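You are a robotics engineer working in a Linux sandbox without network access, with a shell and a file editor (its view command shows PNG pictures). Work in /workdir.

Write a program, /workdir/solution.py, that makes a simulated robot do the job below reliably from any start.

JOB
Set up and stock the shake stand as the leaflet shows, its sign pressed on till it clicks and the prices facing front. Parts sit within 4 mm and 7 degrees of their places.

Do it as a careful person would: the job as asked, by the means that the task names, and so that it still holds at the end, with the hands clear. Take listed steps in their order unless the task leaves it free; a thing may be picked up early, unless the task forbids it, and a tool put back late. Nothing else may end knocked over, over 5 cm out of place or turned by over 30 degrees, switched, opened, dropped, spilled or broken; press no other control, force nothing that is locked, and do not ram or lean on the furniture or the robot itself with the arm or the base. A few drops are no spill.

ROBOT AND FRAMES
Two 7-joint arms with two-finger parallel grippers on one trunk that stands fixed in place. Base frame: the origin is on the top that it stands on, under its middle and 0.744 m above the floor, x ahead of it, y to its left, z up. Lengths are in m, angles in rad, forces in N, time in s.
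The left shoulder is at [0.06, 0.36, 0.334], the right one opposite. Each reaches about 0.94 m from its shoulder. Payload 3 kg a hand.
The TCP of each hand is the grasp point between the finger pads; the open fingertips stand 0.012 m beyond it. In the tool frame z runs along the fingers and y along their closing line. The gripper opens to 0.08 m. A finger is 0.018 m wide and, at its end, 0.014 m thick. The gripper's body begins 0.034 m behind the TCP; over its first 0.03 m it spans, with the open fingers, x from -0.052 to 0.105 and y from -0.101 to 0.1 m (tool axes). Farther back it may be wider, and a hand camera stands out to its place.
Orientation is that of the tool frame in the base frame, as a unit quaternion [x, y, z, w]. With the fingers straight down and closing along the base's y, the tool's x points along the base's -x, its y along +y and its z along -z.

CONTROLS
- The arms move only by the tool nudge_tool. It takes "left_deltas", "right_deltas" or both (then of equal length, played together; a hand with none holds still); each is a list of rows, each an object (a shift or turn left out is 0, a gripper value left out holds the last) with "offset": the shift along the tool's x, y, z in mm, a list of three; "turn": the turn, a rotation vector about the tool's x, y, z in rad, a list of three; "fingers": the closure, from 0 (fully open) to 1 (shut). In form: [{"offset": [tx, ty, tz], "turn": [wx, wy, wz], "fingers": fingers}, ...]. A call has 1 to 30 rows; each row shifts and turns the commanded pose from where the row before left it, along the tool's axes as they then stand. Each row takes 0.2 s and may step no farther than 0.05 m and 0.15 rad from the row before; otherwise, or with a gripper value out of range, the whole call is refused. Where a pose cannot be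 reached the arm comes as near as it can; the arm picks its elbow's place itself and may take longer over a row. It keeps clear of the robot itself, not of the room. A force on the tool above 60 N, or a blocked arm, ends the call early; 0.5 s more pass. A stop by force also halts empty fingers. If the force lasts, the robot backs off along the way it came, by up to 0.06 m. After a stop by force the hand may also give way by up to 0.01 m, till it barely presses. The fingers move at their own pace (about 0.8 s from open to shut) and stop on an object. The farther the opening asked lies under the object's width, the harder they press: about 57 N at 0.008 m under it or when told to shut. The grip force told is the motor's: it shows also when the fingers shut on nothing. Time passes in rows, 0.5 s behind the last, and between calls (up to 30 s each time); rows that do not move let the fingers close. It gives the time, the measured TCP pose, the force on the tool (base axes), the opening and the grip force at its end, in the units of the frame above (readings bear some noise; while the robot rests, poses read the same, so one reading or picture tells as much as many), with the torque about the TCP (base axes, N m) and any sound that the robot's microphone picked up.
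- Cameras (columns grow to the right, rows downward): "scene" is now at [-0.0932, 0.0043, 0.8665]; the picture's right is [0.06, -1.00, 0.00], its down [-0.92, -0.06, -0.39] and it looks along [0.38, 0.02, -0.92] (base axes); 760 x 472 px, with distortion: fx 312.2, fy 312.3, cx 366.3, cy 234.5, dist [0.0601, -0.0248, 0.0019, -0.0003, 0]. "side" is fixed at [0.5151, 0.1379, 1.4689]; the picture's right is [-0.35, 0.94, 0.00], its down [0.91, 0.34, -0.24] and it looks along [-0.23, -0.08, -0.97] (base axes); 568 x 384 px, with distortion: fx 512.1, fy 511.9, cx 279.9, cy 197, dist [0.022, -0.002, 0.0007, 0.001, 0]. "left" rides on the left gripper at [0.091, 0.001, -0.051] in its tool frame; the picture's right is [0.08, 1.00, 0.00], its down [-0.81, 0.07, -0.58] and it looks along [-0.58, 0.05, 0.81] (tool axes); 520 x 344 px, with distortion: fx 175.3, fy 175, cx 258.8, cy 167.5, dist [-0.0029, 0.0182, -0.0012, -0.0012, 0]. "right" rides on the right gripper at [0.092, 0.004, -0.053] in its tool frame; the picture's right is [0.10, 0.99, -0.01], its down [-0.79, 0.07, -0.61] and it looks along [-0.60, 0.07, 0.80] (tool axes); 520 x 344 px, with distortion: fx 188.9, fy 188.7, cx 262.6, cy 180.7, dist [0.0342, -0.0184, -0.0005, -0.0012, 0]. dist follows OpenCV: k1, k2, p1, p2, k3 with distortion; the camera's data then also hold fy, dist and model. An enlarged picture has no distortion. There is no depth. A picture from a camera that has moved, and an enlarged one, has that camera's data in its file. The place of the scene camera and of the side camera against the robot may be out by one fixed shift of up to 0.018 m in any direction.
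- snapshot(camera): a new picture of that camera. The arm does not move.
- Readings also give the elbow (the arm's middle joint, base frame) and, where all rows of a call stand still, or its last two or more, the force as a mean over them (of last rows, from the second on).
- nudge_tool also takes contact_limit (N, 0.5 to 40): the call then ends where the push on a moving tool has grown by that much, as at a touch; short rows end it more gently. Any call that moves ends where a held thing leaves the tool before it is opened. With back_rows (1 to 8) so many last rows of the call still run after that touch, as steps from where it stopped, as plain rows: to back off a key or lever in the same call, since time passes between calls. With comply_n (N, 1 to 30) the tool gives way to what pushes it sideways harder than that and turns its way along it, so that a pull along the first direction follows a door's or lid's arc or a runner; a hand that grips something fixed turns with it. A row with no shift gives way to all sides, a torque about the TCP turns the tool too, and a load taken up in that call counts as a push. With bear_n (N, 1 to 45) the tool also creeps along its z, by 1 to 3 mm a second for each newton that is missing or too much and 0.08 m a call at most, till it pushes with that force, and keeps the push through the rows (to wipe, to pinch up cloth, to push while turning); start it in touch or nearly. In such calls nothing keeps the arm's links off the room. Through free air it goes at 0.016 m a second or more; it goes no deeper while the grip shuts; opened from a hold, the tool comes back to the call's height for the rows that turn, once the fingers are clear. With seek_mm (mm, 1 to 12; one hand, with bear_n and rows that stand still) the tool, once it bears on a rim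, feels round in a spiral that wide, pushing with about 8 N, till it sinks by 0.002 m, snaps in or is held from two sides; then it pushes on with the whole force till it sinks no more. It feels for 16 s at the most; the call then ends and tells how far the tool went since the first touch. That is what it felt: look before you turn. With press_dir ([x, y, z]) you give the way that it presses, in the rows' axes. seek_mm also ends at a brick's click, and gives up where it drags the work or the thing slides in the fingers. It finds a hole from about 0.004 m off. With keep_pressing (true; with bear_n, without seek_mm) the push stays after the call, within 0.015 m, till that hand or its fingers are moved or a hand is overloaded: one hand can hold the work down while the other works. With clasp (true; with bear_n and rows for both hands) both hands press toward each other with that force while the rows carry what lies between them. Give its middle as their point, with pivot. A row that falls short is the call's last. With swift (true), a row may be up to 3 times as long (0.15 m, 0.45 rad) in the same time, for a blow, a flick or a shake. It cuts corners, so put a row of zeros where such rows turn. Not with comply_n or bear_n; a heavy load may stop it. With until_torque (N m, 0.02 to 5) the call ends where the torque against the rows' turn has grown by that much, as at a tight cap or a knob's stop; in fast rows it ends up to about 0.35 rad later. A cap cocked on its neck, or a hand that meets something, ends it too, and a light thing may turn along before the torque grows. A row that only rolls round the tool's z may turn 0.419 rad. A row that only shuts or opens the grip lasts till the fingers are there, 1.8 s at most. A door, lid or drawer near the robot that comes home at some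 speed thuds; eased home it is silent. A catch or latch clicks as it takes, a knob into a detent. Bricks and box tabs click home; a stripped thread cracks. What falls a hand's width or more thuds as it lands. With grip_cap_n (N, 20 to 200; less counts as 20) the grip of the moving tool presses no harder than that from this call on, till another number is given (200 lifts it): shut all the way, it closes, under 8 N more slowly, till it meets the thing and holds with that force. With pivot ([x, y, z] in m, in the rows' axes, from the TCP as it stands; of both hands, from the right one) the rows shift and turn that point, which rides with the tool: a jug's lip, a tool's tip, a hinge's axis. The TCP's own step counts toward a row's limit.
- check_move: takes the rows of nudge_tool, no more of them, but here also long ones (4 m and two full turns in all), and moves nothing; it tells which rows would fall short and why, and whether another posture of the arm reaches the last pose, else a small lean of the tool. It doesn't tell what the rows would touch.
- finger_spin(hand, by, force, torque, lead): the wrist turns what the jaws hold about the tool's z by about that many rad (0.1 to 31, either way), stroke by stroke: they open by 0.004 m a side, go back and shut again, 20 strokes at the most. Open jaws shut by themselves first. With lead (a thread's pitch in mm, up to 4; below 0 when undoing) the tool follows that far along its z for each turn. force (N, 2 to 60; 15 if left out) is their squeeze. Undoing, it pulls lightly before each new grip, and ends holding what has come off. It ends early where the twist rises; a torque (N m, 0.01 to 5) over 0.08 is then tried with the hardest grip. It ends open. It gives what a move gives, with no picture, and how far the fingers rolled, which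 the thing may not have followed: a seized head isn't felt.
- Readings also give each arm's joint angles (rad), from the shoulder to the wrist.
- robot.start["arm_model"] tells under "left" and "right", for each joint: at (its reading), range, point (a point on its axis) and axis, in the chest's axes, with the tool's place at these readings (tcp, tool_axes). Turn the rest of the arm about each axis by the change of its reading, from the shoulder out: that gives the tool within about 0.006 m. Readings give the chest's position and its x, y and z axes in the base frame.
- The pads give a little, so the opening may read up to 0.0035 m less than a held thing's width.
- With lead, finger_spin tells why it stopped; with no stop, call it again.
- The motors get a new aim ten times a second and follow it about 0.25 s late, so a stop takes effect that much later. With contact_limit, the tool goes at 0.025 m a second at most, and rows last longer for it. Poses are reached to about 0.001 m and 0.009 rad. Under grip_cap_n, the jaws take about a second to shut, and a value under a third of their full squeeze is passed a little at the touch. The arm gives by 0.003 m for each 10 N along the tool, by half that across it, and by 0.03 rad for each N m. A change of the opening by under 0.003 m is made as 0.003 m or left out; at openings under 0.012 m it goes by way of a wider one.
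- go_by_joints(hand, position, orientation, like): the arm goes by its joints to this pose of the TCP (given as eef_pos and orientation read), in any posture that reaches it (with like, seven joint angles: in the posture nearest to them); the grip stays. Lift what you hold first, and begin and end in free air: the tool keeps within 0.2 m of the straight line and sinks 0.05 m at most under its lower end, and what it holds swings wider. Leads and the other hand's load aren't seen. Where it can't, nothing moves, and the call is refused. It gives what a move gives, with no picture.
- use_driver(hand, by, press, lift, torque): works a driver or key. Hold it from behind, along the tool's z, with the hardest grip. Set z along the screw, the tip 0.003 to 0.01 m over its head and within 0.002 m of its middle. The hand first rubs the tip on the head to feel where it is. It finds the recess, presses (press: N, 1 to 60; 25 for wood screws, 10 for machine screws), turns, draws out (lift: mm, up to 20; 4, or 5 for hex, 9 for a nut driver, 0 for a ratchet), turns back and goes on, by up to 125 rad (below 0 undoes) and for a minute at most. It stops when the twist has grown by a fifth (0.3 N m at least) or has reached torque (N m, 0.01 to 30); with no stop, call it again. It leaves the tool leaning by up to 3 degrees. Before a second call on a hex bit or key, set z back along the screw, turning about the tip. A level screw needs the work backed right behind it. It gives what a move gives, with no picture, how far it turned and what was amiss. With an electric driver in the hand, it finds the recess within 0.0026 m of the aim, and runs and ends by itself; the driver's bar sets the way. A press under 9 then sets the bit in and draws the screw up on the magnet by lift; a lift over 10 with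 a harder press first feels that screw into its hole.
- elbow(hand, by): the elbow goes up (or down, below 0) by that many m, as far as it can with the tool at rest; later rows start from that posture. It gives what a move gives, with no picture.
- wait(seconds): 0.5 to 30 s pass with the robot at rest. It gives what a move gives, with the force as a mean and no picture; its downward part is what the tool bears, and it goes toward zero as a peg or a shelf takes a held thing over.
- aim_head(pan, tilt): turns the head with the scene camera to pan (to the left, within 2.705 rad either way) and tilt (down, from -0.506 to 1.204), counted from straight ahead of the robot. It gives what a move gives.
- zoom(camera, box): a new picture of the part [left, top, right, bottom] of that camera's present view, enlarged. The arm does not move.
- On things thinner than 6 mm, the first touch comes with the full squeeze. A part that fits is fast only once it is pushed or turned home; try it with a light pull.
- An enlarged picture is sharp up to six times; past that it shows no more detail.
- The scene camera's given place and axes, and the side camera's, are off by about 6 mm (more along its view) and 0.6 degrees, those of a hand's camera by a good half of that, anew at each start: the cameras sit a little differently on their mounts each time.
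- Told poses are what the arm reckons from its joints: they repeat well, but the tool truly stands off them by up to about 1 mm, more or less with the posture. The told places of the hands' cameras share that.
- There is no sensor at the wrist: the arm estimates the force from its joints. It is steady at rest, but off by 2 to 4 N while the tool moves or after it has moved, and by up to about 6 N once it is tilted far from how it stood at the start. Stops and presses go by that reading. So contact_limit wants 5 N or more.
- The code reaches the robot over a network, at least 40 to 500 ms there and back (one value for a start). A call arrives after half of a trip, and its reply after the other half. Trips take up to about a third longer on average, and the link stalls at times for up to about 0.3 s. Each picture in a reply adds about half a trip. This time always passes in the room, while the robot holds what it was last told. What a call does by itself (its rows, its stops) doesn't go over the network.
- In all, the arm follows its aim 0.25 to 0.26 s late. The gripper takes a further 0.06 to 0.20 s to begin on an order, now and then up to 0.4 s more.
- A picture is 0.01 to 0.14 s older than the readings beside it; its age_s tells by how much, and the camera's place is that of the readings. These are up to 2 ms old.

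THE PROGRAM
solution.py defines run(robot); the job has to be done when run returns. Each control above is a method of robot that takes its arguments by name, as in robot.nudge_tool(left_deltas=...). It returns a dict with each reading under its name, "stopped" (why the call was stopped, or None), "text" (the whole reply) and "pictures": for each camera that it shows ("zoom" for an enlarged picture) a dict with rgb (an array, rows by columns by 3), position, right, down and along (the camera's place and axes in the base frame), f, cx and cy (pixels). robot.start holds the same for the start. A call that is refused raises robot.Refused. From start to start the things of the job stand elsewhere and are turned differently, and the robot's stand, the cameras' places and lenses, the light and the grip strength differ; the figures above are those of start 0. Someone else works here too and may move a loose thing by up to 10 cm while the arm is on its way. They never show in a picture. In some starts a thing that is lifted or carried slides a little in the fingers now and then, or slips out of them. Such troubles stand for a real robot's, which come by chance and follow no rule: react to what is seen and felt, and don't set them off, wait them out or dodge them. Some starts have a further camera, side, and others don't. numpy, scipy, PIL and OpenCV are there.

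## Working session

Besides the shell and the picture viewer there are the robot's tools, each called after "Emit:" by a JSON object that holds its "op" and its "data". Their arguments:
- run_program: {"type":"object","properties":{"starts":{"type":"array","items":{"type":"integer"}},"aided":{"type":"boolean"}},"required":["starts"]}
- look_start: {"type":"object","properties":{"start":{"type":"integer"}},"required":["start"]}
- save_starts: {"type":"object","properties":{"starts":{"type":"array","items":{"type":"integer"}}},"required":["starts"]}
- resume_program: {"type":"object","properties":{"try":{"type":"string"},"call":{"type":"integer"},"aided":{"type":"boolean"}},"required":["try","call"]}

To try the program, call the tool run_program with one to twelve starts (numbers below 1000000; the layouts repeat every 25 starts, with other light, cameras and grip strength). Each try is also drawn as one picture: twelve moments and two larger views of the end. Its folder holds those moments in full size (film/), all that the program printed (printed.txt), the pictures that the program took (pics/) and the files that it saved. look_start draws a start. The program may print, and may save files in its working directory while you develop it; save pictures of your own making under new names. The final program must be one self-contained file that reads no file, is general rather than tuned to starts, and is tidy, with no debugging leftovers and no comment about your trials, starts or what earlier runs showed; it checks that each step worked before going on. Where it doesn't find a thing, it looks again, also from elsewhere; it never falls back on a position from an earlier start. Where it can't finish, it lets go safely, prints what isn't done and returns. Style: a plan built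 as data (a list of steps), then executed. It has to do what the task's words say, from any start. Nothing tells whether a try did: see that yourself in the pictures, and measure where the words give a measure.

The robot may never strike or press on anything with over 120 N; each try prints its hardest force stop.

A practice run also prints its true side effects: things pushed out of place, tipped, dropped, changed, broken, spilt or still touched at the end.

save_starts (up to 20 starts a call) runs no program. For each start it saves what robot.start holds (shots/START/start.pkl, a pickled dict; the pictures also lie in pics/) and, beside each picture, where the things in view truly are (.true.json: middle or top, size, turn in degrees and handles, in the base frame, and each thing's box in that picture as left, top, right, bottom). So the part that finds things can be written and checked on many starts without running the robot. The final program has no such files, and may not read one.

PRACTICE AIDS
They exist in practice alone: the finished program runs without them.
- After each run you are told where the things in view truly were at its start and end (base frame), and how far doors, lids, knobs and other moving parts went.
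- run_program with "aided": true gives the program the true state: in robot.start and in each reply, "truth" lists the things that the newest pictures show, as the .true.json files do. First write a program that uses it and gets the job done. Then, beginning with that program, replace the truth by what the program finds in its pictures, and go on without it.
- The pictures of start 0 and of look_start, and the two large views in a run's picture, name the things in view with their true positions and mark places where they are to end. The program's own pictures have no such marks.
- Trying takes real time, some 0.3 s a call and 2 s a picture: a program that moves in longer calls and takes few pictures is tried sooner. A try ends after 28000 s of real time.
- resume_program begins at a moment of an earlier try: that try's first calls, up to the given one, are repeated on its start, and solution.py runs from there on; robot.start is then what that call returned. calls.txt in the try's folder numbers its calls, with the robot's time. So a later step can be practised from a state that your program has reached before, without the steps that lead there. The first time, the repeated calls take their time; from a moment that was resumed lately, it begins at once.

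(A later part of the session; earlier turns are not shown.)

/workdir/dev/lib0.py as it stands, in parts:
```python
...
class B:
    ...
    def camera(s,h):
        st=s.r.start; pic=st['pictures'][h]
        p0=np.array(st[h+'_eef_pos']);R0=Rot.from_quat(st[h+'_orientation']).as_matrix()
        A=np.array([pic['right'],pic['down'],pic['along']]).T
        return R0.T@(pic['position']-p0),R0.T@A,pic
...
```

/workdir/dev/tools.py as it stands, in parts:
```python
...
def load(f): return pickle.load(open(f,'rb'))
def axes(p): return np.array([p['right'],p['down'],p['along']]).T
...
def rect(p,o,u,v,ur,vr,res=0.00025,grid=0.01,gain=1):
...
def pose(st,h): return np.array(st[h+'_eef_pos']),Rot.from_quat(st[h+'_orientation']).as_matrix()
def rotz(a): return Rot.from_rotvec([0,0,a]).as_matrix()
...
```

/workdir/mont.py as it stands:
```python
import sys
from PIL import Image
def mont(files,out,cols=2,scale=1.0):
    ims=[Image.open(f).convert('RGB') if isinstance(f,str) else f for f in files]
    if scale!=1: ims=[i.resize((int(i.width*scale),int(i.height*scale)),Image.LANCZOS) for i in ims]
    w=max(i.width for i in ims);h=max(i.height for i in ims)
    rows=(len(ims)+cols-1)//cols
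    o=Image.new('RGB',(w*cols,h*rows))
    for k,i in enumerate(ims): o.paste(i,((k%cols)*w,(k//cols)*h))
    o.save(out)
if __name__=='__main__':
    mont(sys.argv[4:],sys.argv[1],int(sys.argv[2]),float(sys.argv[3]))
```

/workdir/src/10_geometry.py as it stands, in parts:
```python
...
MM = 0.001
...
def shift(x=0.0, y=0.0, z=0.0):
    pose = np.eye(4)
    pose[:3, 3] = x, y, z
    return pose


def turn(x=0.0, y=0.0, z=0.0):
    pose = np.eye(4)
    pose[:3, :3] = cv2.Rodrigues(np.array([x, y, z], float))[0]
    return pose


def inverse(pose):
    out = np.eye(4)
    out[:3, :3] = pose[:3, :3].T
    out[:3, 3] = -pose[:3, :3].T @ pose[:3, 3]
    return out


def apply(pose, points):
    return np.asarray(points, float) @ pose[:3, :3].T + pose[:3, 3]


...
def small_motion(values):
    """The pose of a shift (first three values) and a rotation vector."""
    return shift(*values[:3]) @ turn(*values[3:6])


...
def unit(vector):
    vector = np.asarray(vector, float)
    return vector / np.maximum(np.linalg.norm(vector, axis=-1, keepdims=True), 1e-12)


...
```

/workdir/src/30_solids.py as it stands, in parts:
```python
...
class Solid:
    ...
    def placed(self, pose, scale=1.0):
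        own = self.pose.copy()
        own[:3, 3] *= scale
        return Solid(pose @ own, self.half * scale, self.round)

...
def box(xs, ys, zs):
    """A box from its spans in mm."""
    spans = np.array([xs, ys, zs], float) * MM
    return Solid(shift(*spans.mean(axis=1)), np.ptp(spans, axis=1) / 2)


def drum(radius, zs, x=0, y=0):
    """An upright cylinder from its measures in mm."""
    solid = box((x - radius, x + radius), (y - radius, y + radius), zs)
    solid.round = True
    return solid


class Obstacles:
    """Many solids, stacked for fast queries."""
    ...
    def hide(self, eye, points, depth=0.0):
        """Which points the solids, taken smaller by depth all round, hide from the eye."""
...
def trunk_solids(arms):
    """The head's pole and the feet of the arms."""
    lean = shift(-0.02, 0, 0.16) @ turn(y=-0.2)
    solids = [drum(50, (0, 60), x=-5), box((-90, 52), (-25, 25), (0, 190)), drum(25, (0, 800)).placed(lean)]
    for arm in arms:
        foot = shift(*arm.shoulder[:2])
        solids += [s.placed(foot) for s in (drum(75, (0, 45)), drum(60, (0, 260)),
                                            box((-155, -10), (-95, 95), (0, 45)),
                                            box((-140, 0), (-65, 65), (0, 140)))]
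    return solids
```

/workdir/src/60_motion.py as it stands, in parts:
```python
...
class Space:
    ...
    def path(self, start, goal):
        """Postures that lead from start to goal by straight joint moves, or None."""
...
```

View /workdir/v/a.png

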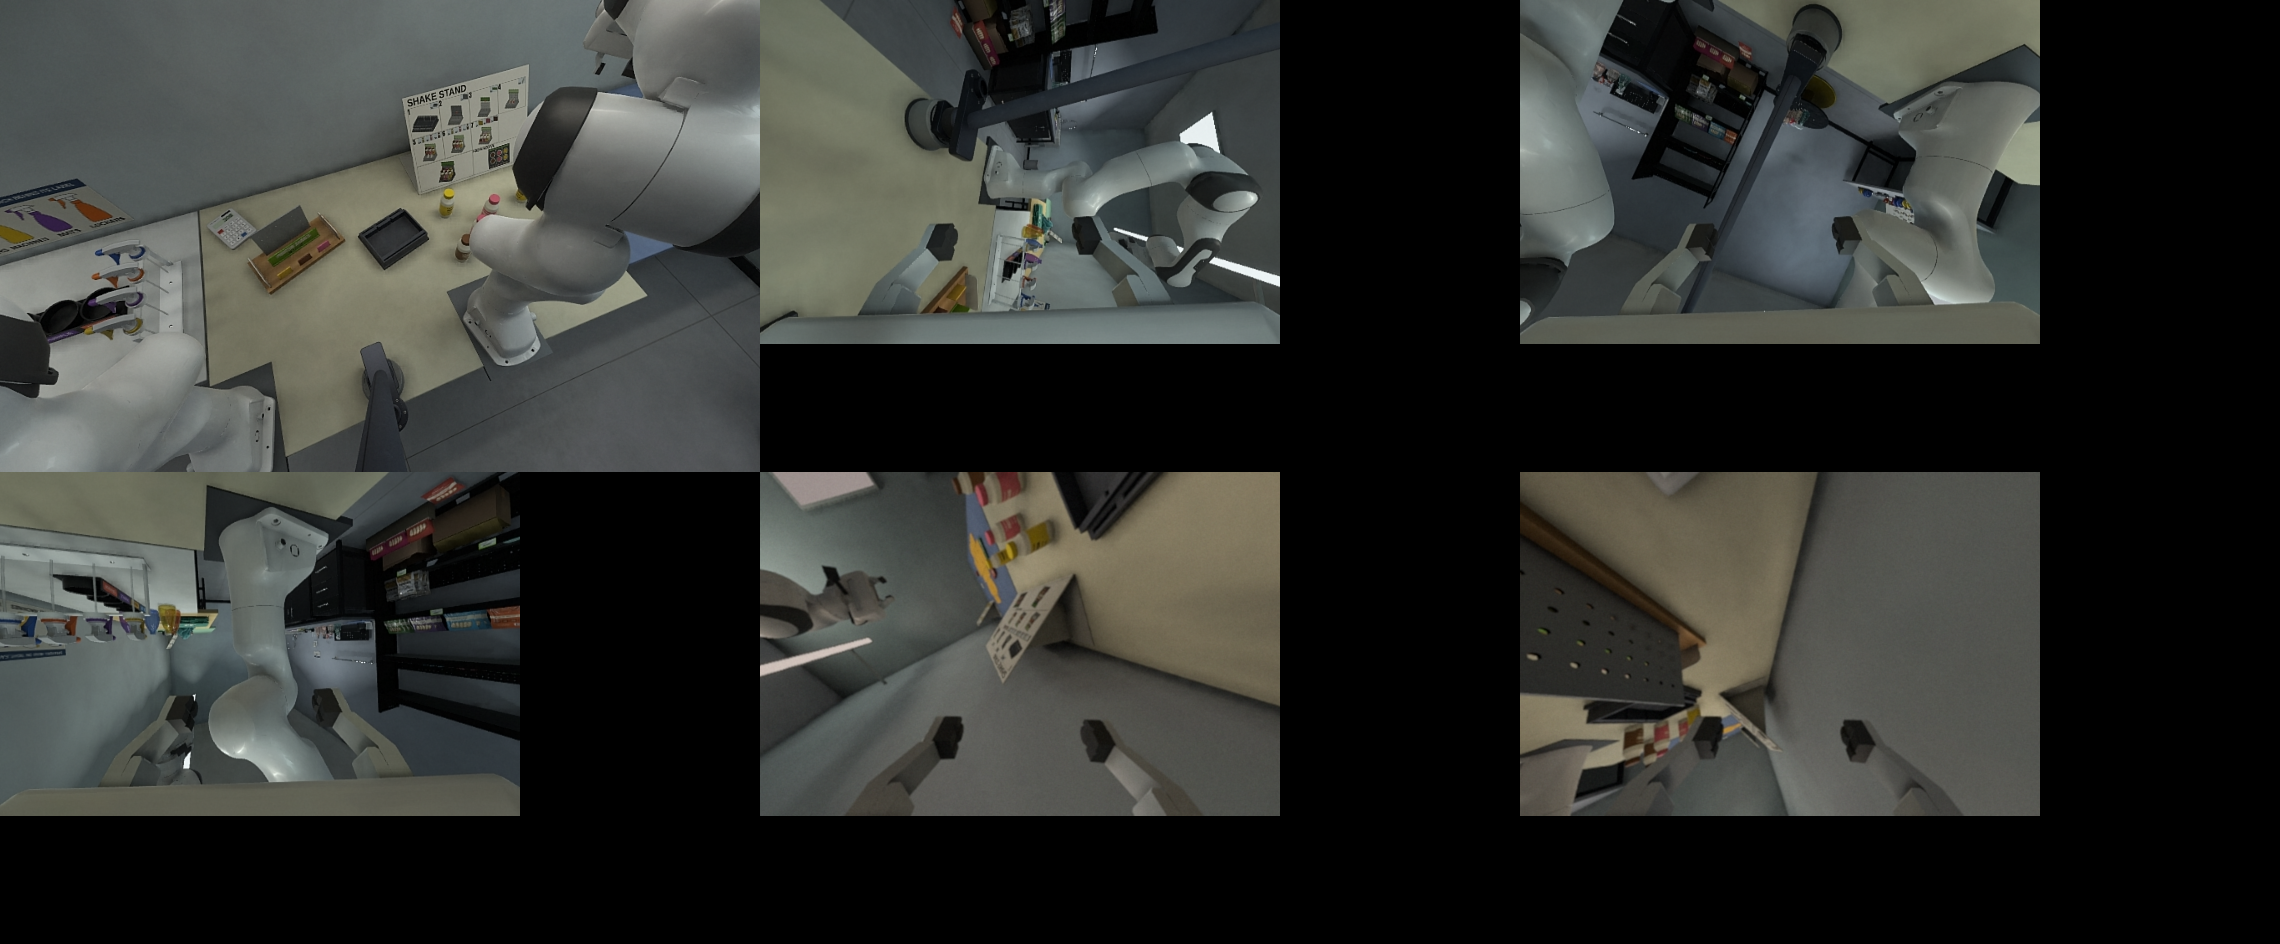

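View /workdir/v/b.png

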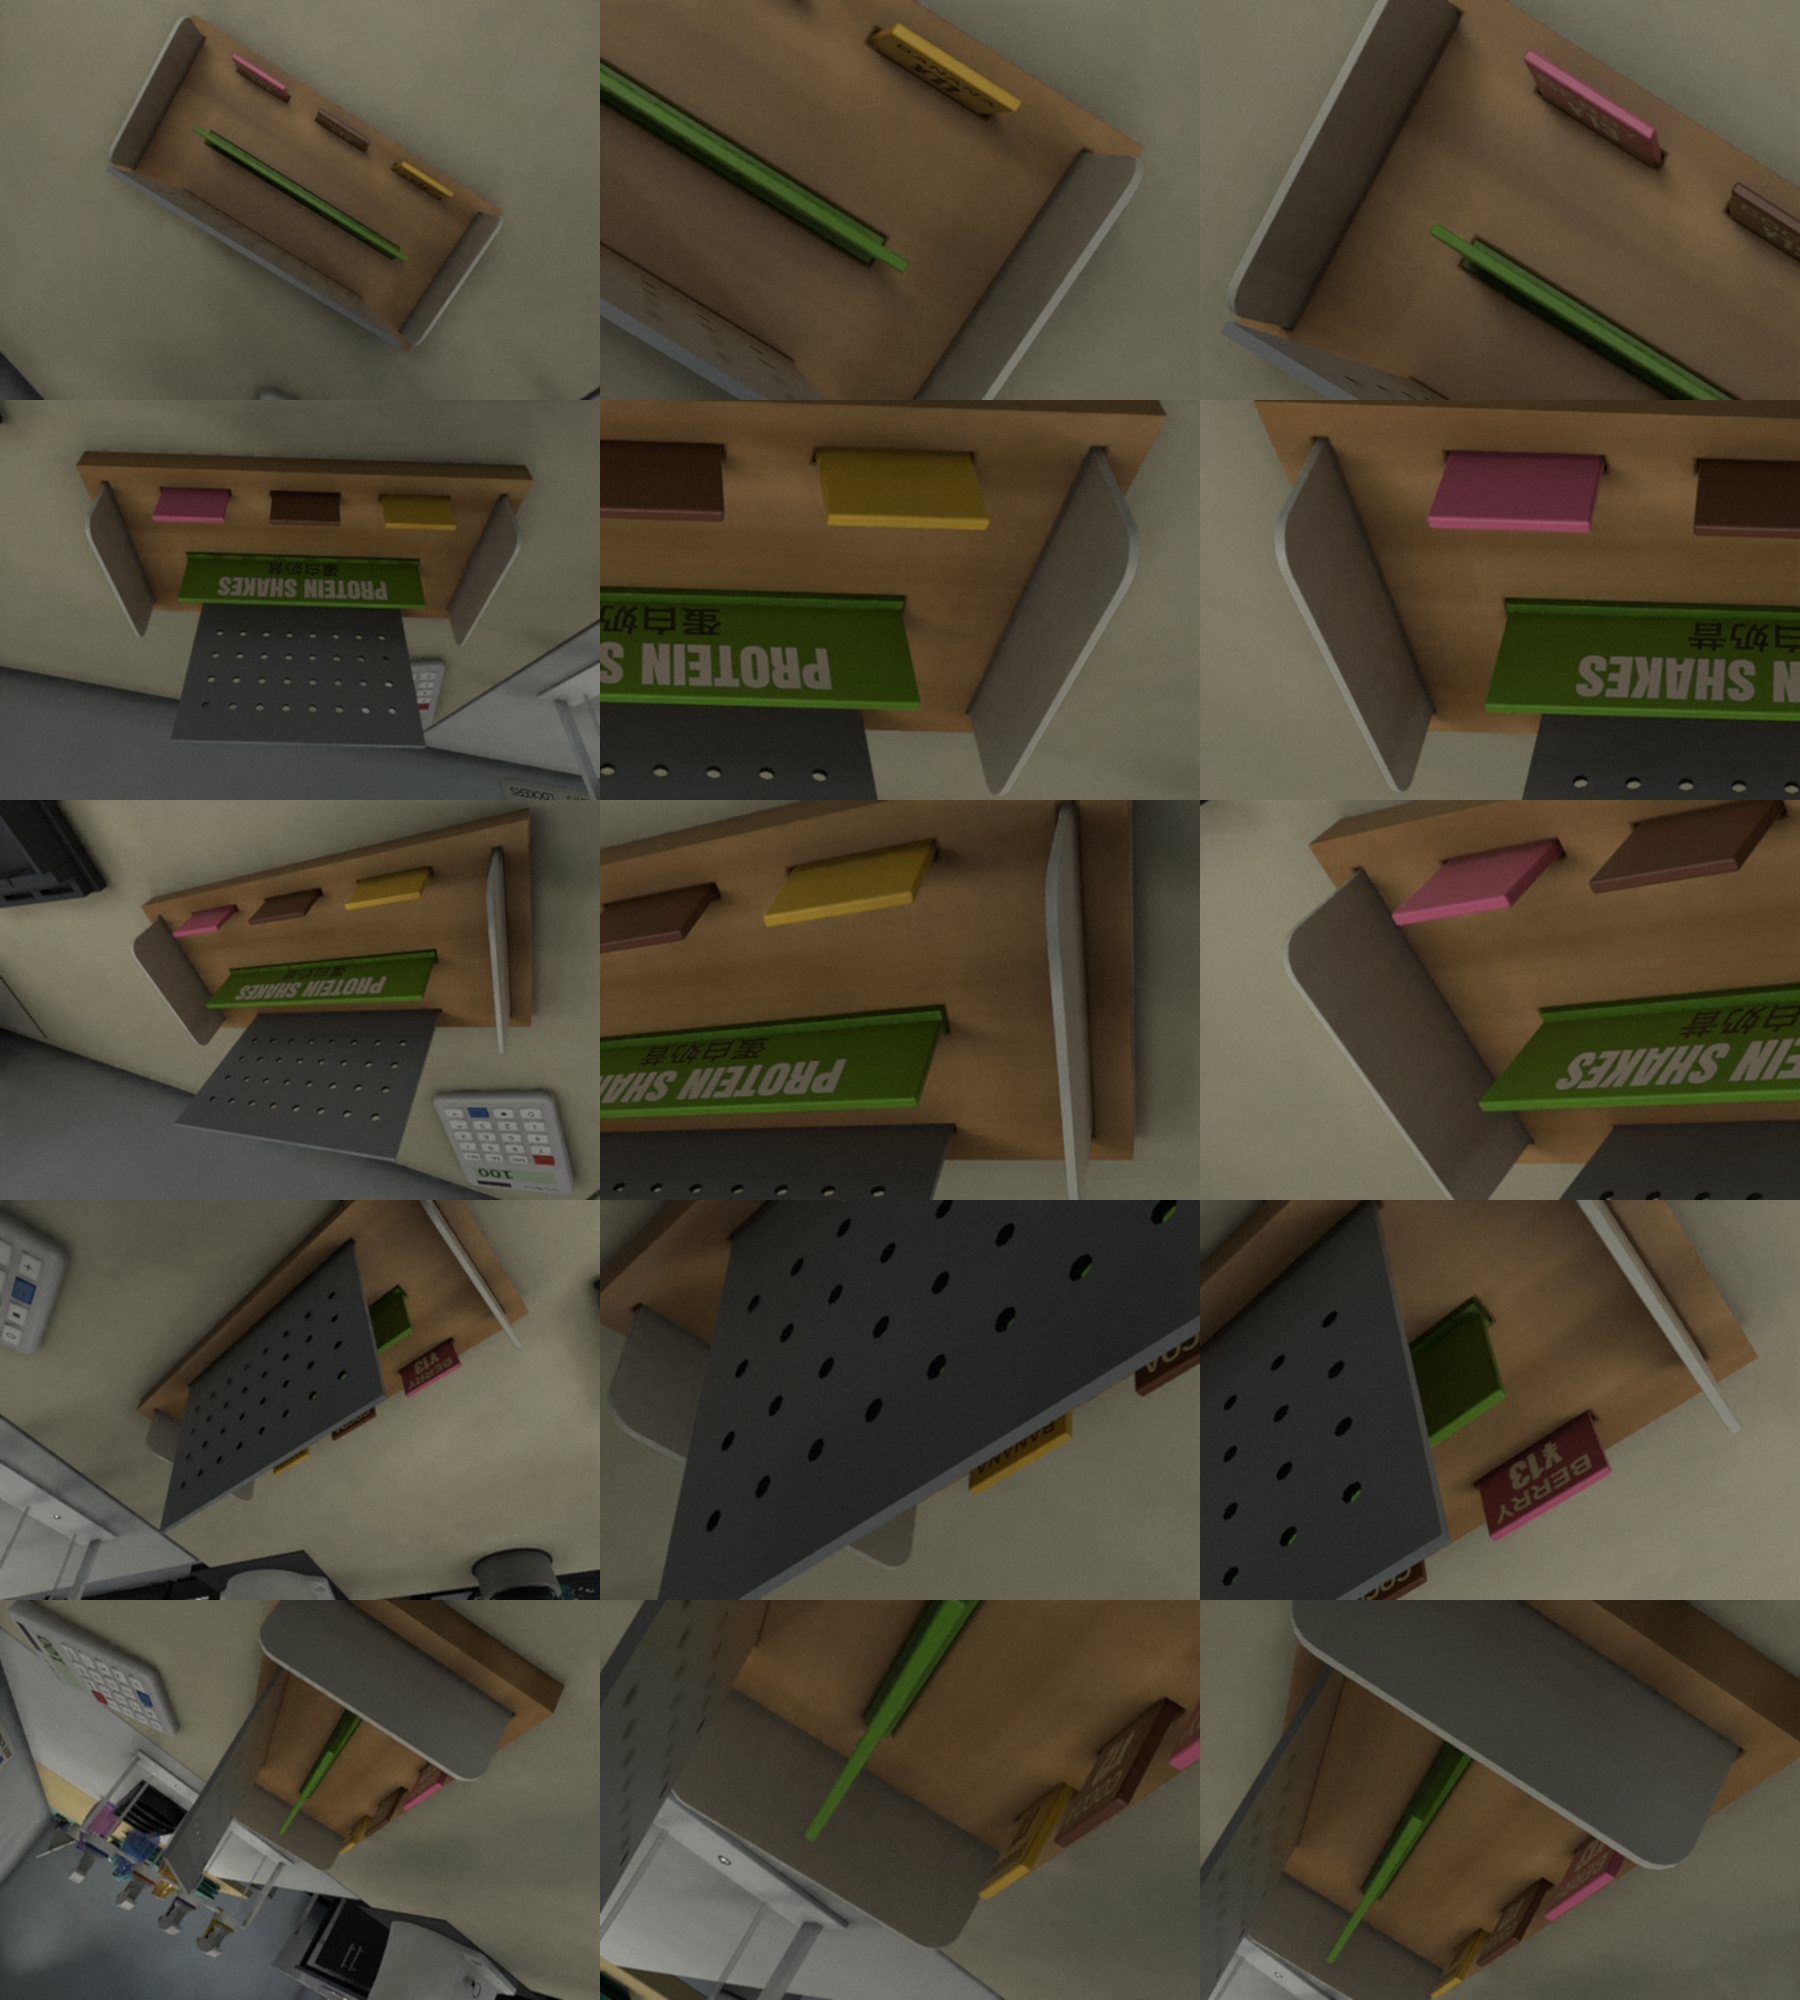

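```bash
cd /workdir; python3 - <<'E'
import sys; sys.path.insert(0,'dev')
from tools import *
from mont import mont
d='runs/007_start5/';s=0.925
R=rotz(np.radians(110));Z=np.array([0,0,1.]);X=np.array([1.,0,0]);Y=np.array([0,1.,0])
ims=[]
ims.append(rect(load(d+'rack9.pkl'),np.array([0.502,0.01,-0.002]),R[:,1]*s,-Z*s,(-0.08,0.08),(-0.08,0.01),res=0.00025,gain=1.6))
ims.append(rect(load(d+'rack1.pkl'),np.array([0.416,0.244,-0.002]),R[:,1]*s,-Z*s,(-0.08,0.08),(-0.08,0.01),res=0.00025,gain=1.6))
ims.append(rect(load(d+'rack10.pkl'),np.array([0.463,0.129,-0.002]),-R[:,0]*s,-Z*s,(-0.1,0.1),(-0.08,0.01),res=0.00032,gain=1.6))
ims.append(rect(load(d+'rack2.pkl'),np.array([0.503,0.143,-0.002]),-R[:,0]*s,-Z*s,(-0.1,0.1),(-0.17,0.01),res=0.0005,gain=1.6))
ims.append(rect(load(d+'pole0.pkl'),np.zeros(3),X,-Z,(-0.3,0.2),(-0.6,0.05),res=0.0015,gain=2,grid=0.025))
ims.append(rect(load(d+'pole2.pkl'),np.array([0.06,0.36,0]),np.array([0.93,0.36,0]),-Z,(-0.2,0.15),(-0.45,0.05),res=0.0012,gain=1.5,grid=0.025))
mont([Image.fromarray(i) for i in ims],'v/a.png',2)
def back(p,uv,z):
    K=np.array([[p['f'],0,p['cx']],[0,p.get('fy',p['f']),p['cy']],[0,0,1]])
    xy=cv2.undistortPoints(np.array(uv,float).reshape(-1,1,2),K,p.get('dist')).reshape(-1,2)
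    r=np.c_[xy,np.ones(len(xy))]@axes(p).T
    return p['position']+r*((z-p['position'][2])/r[:,2])[:,None]
print(back(load(d+'wall1.pkl'),[[298,2],[250,200]],0))
print(back(load(d+'wall0.pkl'),[[515,232],[330,180]],0))
print(back(load(d+'park.pkl'),[[198,210],[405,152],[208,385],[290,455],[646,295]],0))
print(back(load(d+'park.pkl'),[[145,245],[142,320]],0.19))
ims=[Image.fromarray(np.clip(np.array(Image.open(d+'base%d.png'%k))*1.8,0,255).astype(np.uint8)) for k in (1,4,7,9)]
ims+=[Image.fromarray(np.clip(np.array(Image.open(d+f+'.png'))*1.8,0,255).astype(np.uint8)) for f in ('rack8_a','rack1')]
mont(ims,'v/b.png',3,1)
E
```

```text
[[ 0.75887293  0.2567246   0.        ]
 [ 0.7561228  -0.29758705  0.        ]]
[[ 0.74825784 -0.06392108  0.        ]
 [ 0.76377582 -0.35504435  0.        ]]
[[ 7.65196698e-01  4.09338702e-01  1.11022302e-16]
 [ 7.72095359e-01 -3.73198355e-01  0.00000000e+00]
 [ 1.71333872e-01  4.09078893e-01  0.00000000e+00]
 [-5.33083904e-02  2.40667246e-01  0.00000000e+00]
 [-4.76339981e-02 -8.20042562e-01  0.00000000e+00]]
[[0.51212102 0.4408962  0.19      ]
 [0.3068855  0.44012598 0.19      ]]
```

View /workdir/v/a.png

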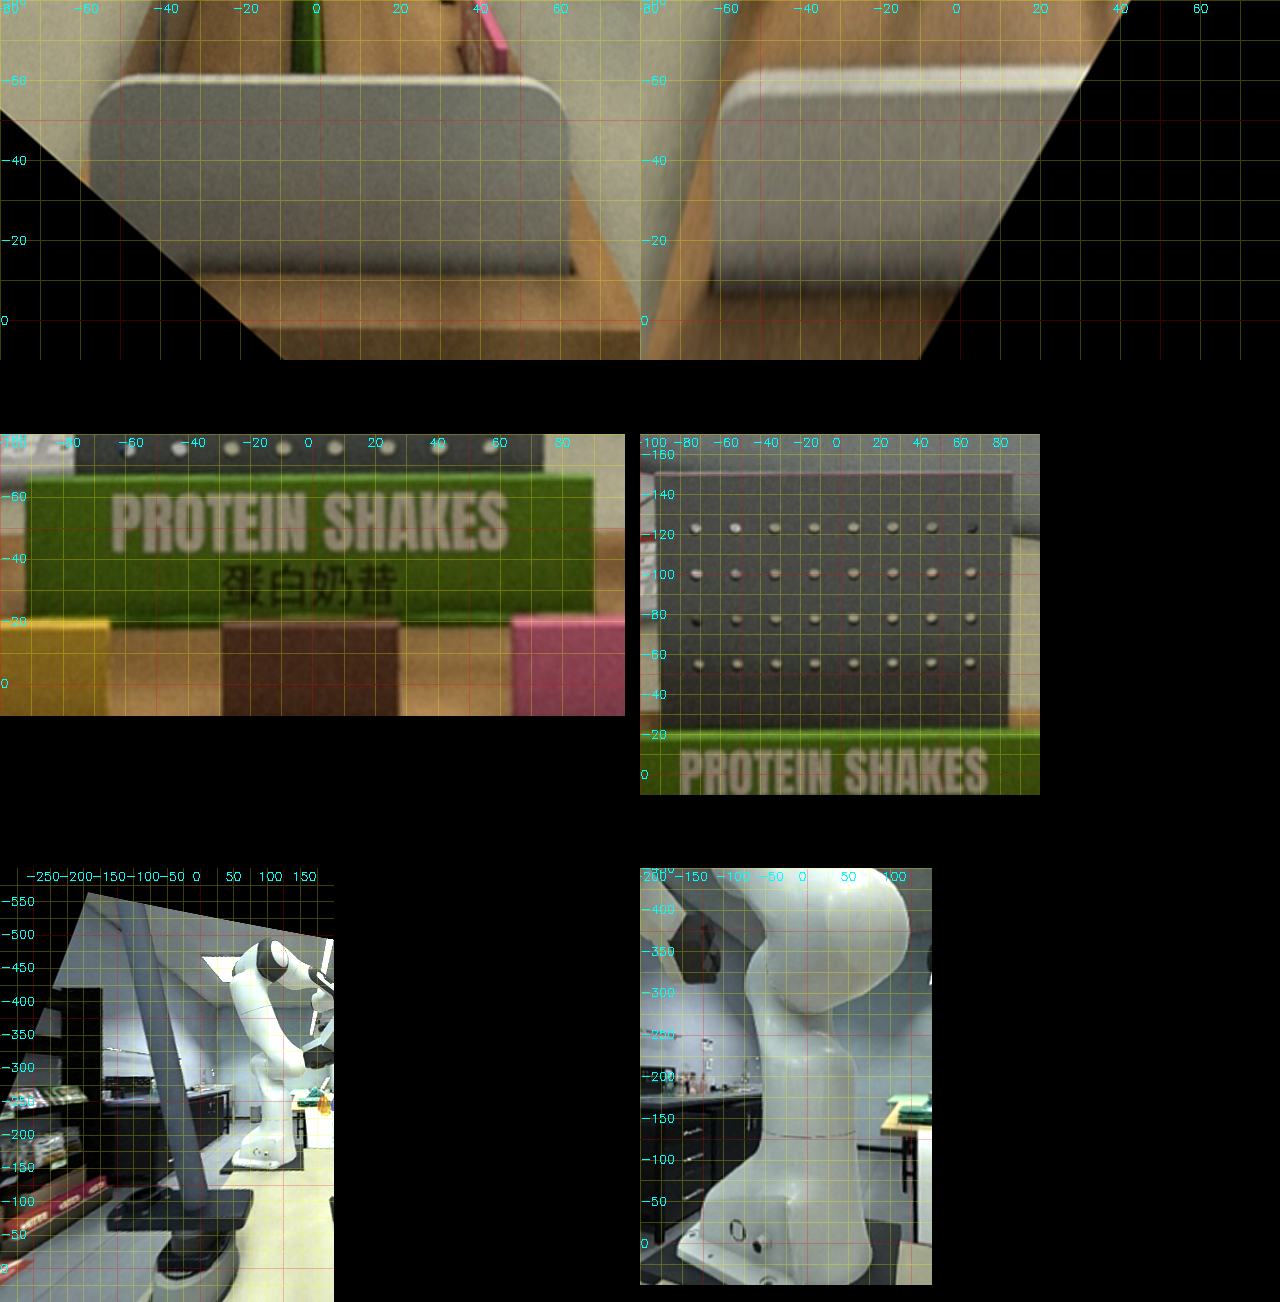

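View /workdir/v/b.png

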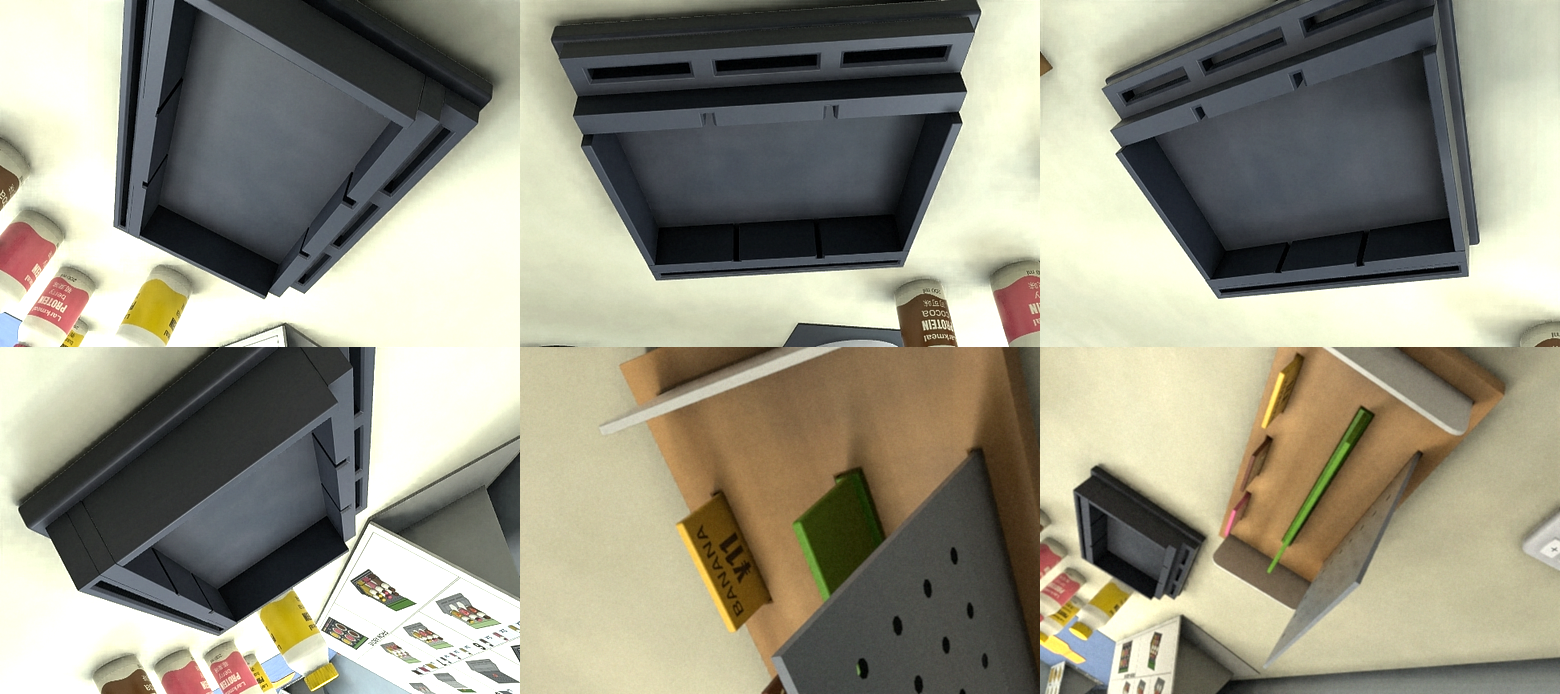

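```bash
cd /workdir; python3 - <<'E'
s=open('src/30_solids.py').read()
s=s.replace('''    lean = shift(-0.02, 0, 0.16) @ turn(y=-0.2)
    solids = [drum(50, (0, 60), x=-5), box((-90, 52), (-25, 25), (0, 190)), drum(25, (0, 800)).placed(lean)]''','''    lean = shift(z=0.1) @ turn(y=-0.23)
    solids = [drum(60, (0, 60)), box((-130, 62), (-25, 25), (50, 112)), drum(25, (0, 850)).placed(lean)]''')
open('src/30_solids.py','w').write(s)
E
cat > src/40_views.py <<'E'


# ---------------------------------------------------------------------------
# Pictures, and edges in them
# ---------------------------------------------------------------------------

class View:
    """A picture with its camera. The mount is the camera's true pose against the told one."""

    def __init__(self, camera, picture, mount, covers=()):
        self.camera, self.rgb, self.covers = camera, picture["rgb"], list(covers)
        self.told = shift(*picture["position"])
        axes = np.array([picture["right"], picture["down"], picture["along"]]).T
        self.told[:3, :3] = Rotation.from_matrix(axes).as_matrix()
        self.pose = self.told @ mount
        self.focal = np.array([picture["f"], picture.get("fy", picture["f"])])
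        self.centre = np.array([picture["cx"], picture["cy"]])
        self.lens = np.array(picture.get("dist", np.zeros(5)), float)
        self.size = np.array(self.rgb.shape[1::-1])
        self.image = self.rgb.astype(np.float32)

    @property
    def eye(self):
        return self.pose[:3, 3]

    def pixels(self, local):
        """Pixels of points given in the camera's frame."""
        x, y = (local[..., k] / np.maximum(local[..., 2], 1e-3) for k in (0, 1))
        k1, k2, p1, p2, _ = self.lens
        square = np.minimum(x * x + y * y, ((self.size / 1.8 / self.focal) ** 2).sum())
        radial = 1 + k1 * square + k2 * square ** 2
        bent = (x * radial + 2 * p1 * x * y + p2 * (square + 2 * x * x),
                y * radial + 2 * p2 * x * y + p1 * (square + 2 * y * y))
        return np.stack(bent, axis=-1) * self.focal + self.centre

    def project(self, points):
        return self.pixels(apply(inverse(self.pose), points))

    def rays(self, pixels):
        matrix = np.array([[self.focal[0], 0, self.centre[0]], [0, self.focal[1], self.centre[1]], [0, 0, 1]])
        flat = cv2.undistortPoints(np.array(pixels, float).reshape(-1, 1, 2), matrix, self.lens)[:, 0]
        return np.c_[flat, np.ones(len(flat))] @ self.pose[:3, :3].T

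    def frames(self, points, border=2):
        """Which points fall within the picture."""
        local = apply(inverse(self.pose), points)
        pixels = self.pixels(local)
        return (local[..., 2] > 0.01) & ((pixels >= border) & (pixels <= self.size - 1 - border)).all(axis=-1)

    def shows(self, points, solids=(), depth=0.0):
        """Which points are within the picture and hidden neither by the robot nor by the solids."""
        return self.frames(points) & ~Obstacles([*self.covers, *solids]).hide(self.eye, points, depth)

    def sample(self, pixels, image=None):
        """Colours at an array of pixels with two or more axes before the last."""
        grid = pixels.reshape(len(pixels), -1, 2).astype(np.float32)
        colours = cv2.remap(self.image if image is None else image, grid, None, cv2.INTER_LINEAR,
                            borderMode=cv2.BORDER_REPLICATE)
        return colours.reshape(pixels.shape[:-1] + colours.shape[2:])

    def colours(self, points):
        return self.sample(self.project(points))


PIECE = 7.0


def outline(*corners, closed=False, piece=PIECE):
    """Cuts a polyline (mm) into short pieces, each given by its two ends (m)."""
    corners = np.array(corners + corners[:1] if closed else corners, float)
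    pieces = []
    for a, b in zip(corners, corners[1:]):
        stops = np.linspace(a, b, max(1, round(np.linalg.norm(b - a) / piece)) + 1)
        pieces += zip(stops, stops[1:])
    return np.array(pieces) * MM


def rectangle(xs, ys, z):
    return outline((xs[0], ys[0], z), (xs[1], ys[0], z), (xs[1], ys[1], z), (xs[0], ys[1], z), closed=True)


class EdgeScan:
    """The contrast in a view across pieces of edge, up to a reach (m) to both sides."""

    def __init__(self, view, pieces, reach):
        ends = view.project(pieces)
        along = ends[:, 1] - ends[:, 0]
        self.middles = view.project(pieces.mean(axis=1))
        self.normals = unit(along[:, ::-1] * [1, -1])
        self.pixel = apply(inverse(view.pose), pieces.mean(axis=1))[:, 2] / view.focal[0]
        self.span = int(np.ceil(reach / np.percentile(self.pixel, 20))) + 3
        steps = np.arange(-self.span, self.span + 1)
        grid = (self.middles[:, None, None] + steps[:, None, None] * self.normals[:, None, None]
                + np.linspace(-0.42, 0.42, 9)[:, None] * along[:, None, None])
        profile = view.sample(grid).mean(axis=2)
        self.slopes = ndimage.gaussian_filter1d(profile, 0.8, axis=1, order=1, mode="nearest")
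        self.contrast = np.sqrt((self.slopes ** 2).mean(axis=2))
        self.contrast[~((grid[:, :, 4] >= 1) & (grid[:, :, 4] <= view.size - 2)).all(axis=2)] = 0
        before, here, after = self.contrast[:, :-2], self.contrast[:, 1:-1], self.contrast[:, 2:]
        self.floor = 0.35 + 2.0 * np.percentile(self.contrast, 25)
        peak = (here > before) & (here >= after) & (here > self.floor) & (before > 0) & (after > 0)
        self.offsets = steps[1:-1] + 0.5 * peak * (before - after) / np.minimum(before - 2 * here + after, -1e-6)
        self.strength = peak * here / (here + 2 * self.floor)

    def nearest(self, width):
        """For each piece, the offset (pixels) of the likeliest edge and its weight."""
        spread = np.maximum(width / self.pixel, 0.9)[:, None]
        score = self.strength * np.exp(-0.5 * (self.offsets / spread) ** 2)
        best = np.arange(len(score)), score.argmax(axis=1)
        return self.offsets[best], self.strength[best] * (np.abs(self.offsets[best]) < 2.5 * spread[:, 0])

    def score(self, offsets, width):
        """How well the pieces lie on edges when they are displaced by offsets (tries, pieces)."""
        spread = max(width / np.median(self.pixel), 0.8)
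        steps = np.arange(-int(3 * spread), int(3 * spread) + 1)
        ridge = ndimage.grey_dilation(self.strength, structure=-0.25 * (steps[None] / spread) ** 2)
        columns = np.clip(np.rint(offsets).astype(int) + self.span - 1, 0, ridge.shape[1] - 1)
        return ridge[np.arange(len(ridge)), columns].sum(axis=-1)
E
cat > dev/fitbase.py <<'E'
import sys,glob; sys.path.insert(0,'dev')
exec(''.join(open(f).read() for f in sorted(glob.glob('src/*.py'))))
from tools import load,Image
from mont import mont
G=dict(xo=95,xi=90,yb=79.5,ybi=58.3,ys=-50.7,yf=-62.2,yr=-80.7,zt=48,zf=38,zr=24,zp=12,tw=25.5,tp=61,t0=-76,t1=-68.3,pw=90.5,p0=70,p1=77,nx=30.6,nw=3.5,nf=-59.2,nb=62,s=0.925)
def model(g):
    globals().update({'_'+k:v for k,v in g.items()})
    def L(a,b,n): 
        st=np.linspace(a,b,n+1)*MM; return np.stack([st[:-1],st[1:]],1)
    E=[]
    for sx in(-1,1):
        E+=[L((sx*_xo,_ys,_zt),(sx*_xo,_yb,_zt),16),L((sx*_xi,_ys,_zt),(sx*_xi,_ybi,_zt),14),L((sx*_xo,_yf,_zf),(sx*_xo,_ys,_zf),2),L((sx*_xo,_yr,_zr),(sx*_xo,_yf,_zr),3),L((sx*_xi,_ys,_zp),(sx*_xi,_ybi,_zp),8),L((sx*_pw,_p0,_zt),(sx*_pw,_p1,_zt),1),L((sx*_xo,_yb,15),(sx*_xo,_yb,_zt),4)]
        for w in(-1,1): E+=[L((sx*_nx+w*_nw,_nf,_zf),(sx*_nx+w*_nw,_ys,_zf),1),L((sx*_nx+w*_nw,_nb,_zt),(sx*_nx+w*_nw,_ybi,_zt),1)]
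        E+=[L((sx*_nx-_nw,_nf,_zf),(sx*_nx+_nw,_nf,_zf),1),L((sx*_nx-_nw,_nb,_zt),(sx*_nx+_nw,_nb,_zt),1)]
    for x,y,z in[(_xo,_yb,_zt),(_xi,_ybi,_zt),(_xi,_ys,_zf),(_xo,_yf,_zf),(_xo,_yr,_zr),(_pw,_p0,_zt),(_pw,_p1,_zt),(_xi,_ybi,_zp),(_xi,_ys,_zp)]: E.append(L((-x,y,z),(x,y,z),20))
    for k in(-1,0,1):
        for y in(_t0,_t1):E.append(L((k*_tp-_tw,y,_zr),(k*_tp+_tw,y,_zr),6))
        for w in(-1,1):E.append(L((k*_tp+w*_tw,_t0,_zr),(k*_tp+w*_tw,_t1,_zr),1))
    S=[box((-100,100),(-83,83),(0,_zp)),box((-_xo,_xo),(_ybi,_yb),(0,_zt)),box((-_xo,_xo),(_yf,_ys),(0,_zf)),box((-_xo,_xo),(_yr,_yf+2),(0,_zr)),box((_xi,_xo),(_ys,_yb),(0,_zt)),box((-_xo,-_xi),(_ys,_yb),(0,_zt))]
    return np.concatenate(E)*_s,S
if sys.argv[1]=='5':
    files=sorted(glob.glob('runs/007_start5/base*.pkl'));T0=shift(0.392,-0.178,-0.002)@turn(z=np.radians(106))
else:
    files=sorted(glob.glob('runs/004_start0/base?_[0-9].pkl'));T0=shift(0.211,0.008,-0.004)@turn(z=np.radians(61));G['s']=0.945
pics=[load(f) for f in files];views=[View('x',p,np.eye(4)) for p in pics]
keys=[k for k in G if k not in('xo','zt','yb')];nv=len(views)
def unpack(x):
    g=dict(G)
    for k,v in zip(keys,x[10:]): g[k]+=v*(1 if k=='s' else 1000)
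    E,S=model(g);T=T0@shift(*x[6:9])@turn(z=x[9])
    for i,v in enumerate(views): v.pose=shift(*x[10+len(keys)+3*i:][:3])@v.told@small_motion(x[:6])
    return g,apply(T,E),[s.placed(T,g['s']) for s in S]
x=np.zeros(10+len(keys)+3*nv)
for it,w in enumerate([3,2,1.5,1,1,0.7,0.7,0.5,0.4,0.3]):
    g,E,S=unpack(x);obs=[]
    for v in views:
        vis=np.flatnonzero(v.shows(E.mean(1),S,0.0005));sc=EdgeScan(v,E[vis],0.008);o,wt=sc.nearest(w*MM)
        obs.append((vis,sc.middles+o[:,None]*sc.normals,sc.normals,wt))
    def res(x):
        g,E,S=unpack(x);M=E.mean(1)
        return np.concatenate([((v.project(M[vis])-p)*n).sum(1)*wt for v,(vis,p,n,wt) in zip(views,obs)]+[x[:3]/0.003,x[3:6]/0.005,x[10:10+len(keys)]/(0.003 if it>1 else 0.0001),x[10+len(keys):]/0.0001])
    s=least_squares(res,x,loss='cauchy',f_scale=max(0.3,w*0.7),x_scale=0.001,max_nfev=6);x=s.x
g,E,S=unpack(x)
print(np.median(np.abs(s.fun[s.fun!=0])),(x[:10]*1000).round(1),{k:round(float(v),3 if k=='s' else 1) for k,v in g.items()});print((x[10+len(keys):]*1000).round(2).reshape(-1,3).T)
ims=[]
for v,(vis,p,n,wt) in list(zip(views,obs))[:6]:
    im=cv2.resize(np.clip(v.image*2,0,255).astype(np.uint8),None,fx=1.5,fy=1.5)
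    for q in v.project(E.mean(1)[vis]): cv2.circle(im,tuple(np.int32(((q+.5)*1.5-.5)*16)),16,(255,0,0),-1,cv2.LINE_AA,4)
    ims.append(Image.fromarray(im))
mont([ims[0],ims[5]],'v/a.png',2)
E
time python3 dev/fitbase.py 5
```

```text
0.10977761795292798 [ 2.8 -2.5  0.1 -8.2 -1.4  7.6  0.1  0.  -0.4 -9.1] {'xo': 95.0, 'xi': 89.8, 'yb': 79.5, 'ybi': 58.3, 'ys': -51.2, 'yf': -62.2, 'yr': -81.3, 'zt': 48.0, 'zf': 39.8, 'zr': 25.8, 'zp': 13.9, 'tw': 25.5, 'tp': 60.7, 't0': -76.2, 't1': -70.4, 'pw': 91.4, 'p0': 69.5, 'p1': 75.9, 'nx': 29.7, 'nw': 2.7, 'nf': -59.3, 'nb': 58.9, 's': 0.925}
[[-0.   -0.09 -0.71 -0.61 -0.01  0.06  0.48  0.   -0.61  0.1  -0.  ]
 [-0.   -0.    0.01  0.27 -0.26  0.   -2.6   0.21  2.56  0.32 -0.01]
 [-0.   -0.45  0.    0.38  0.53 -0.22  0.    0.46  0.13 -0.   -0.48]]
real	0m15.095s
user	0m19.679s
sys	0m0.438s
```

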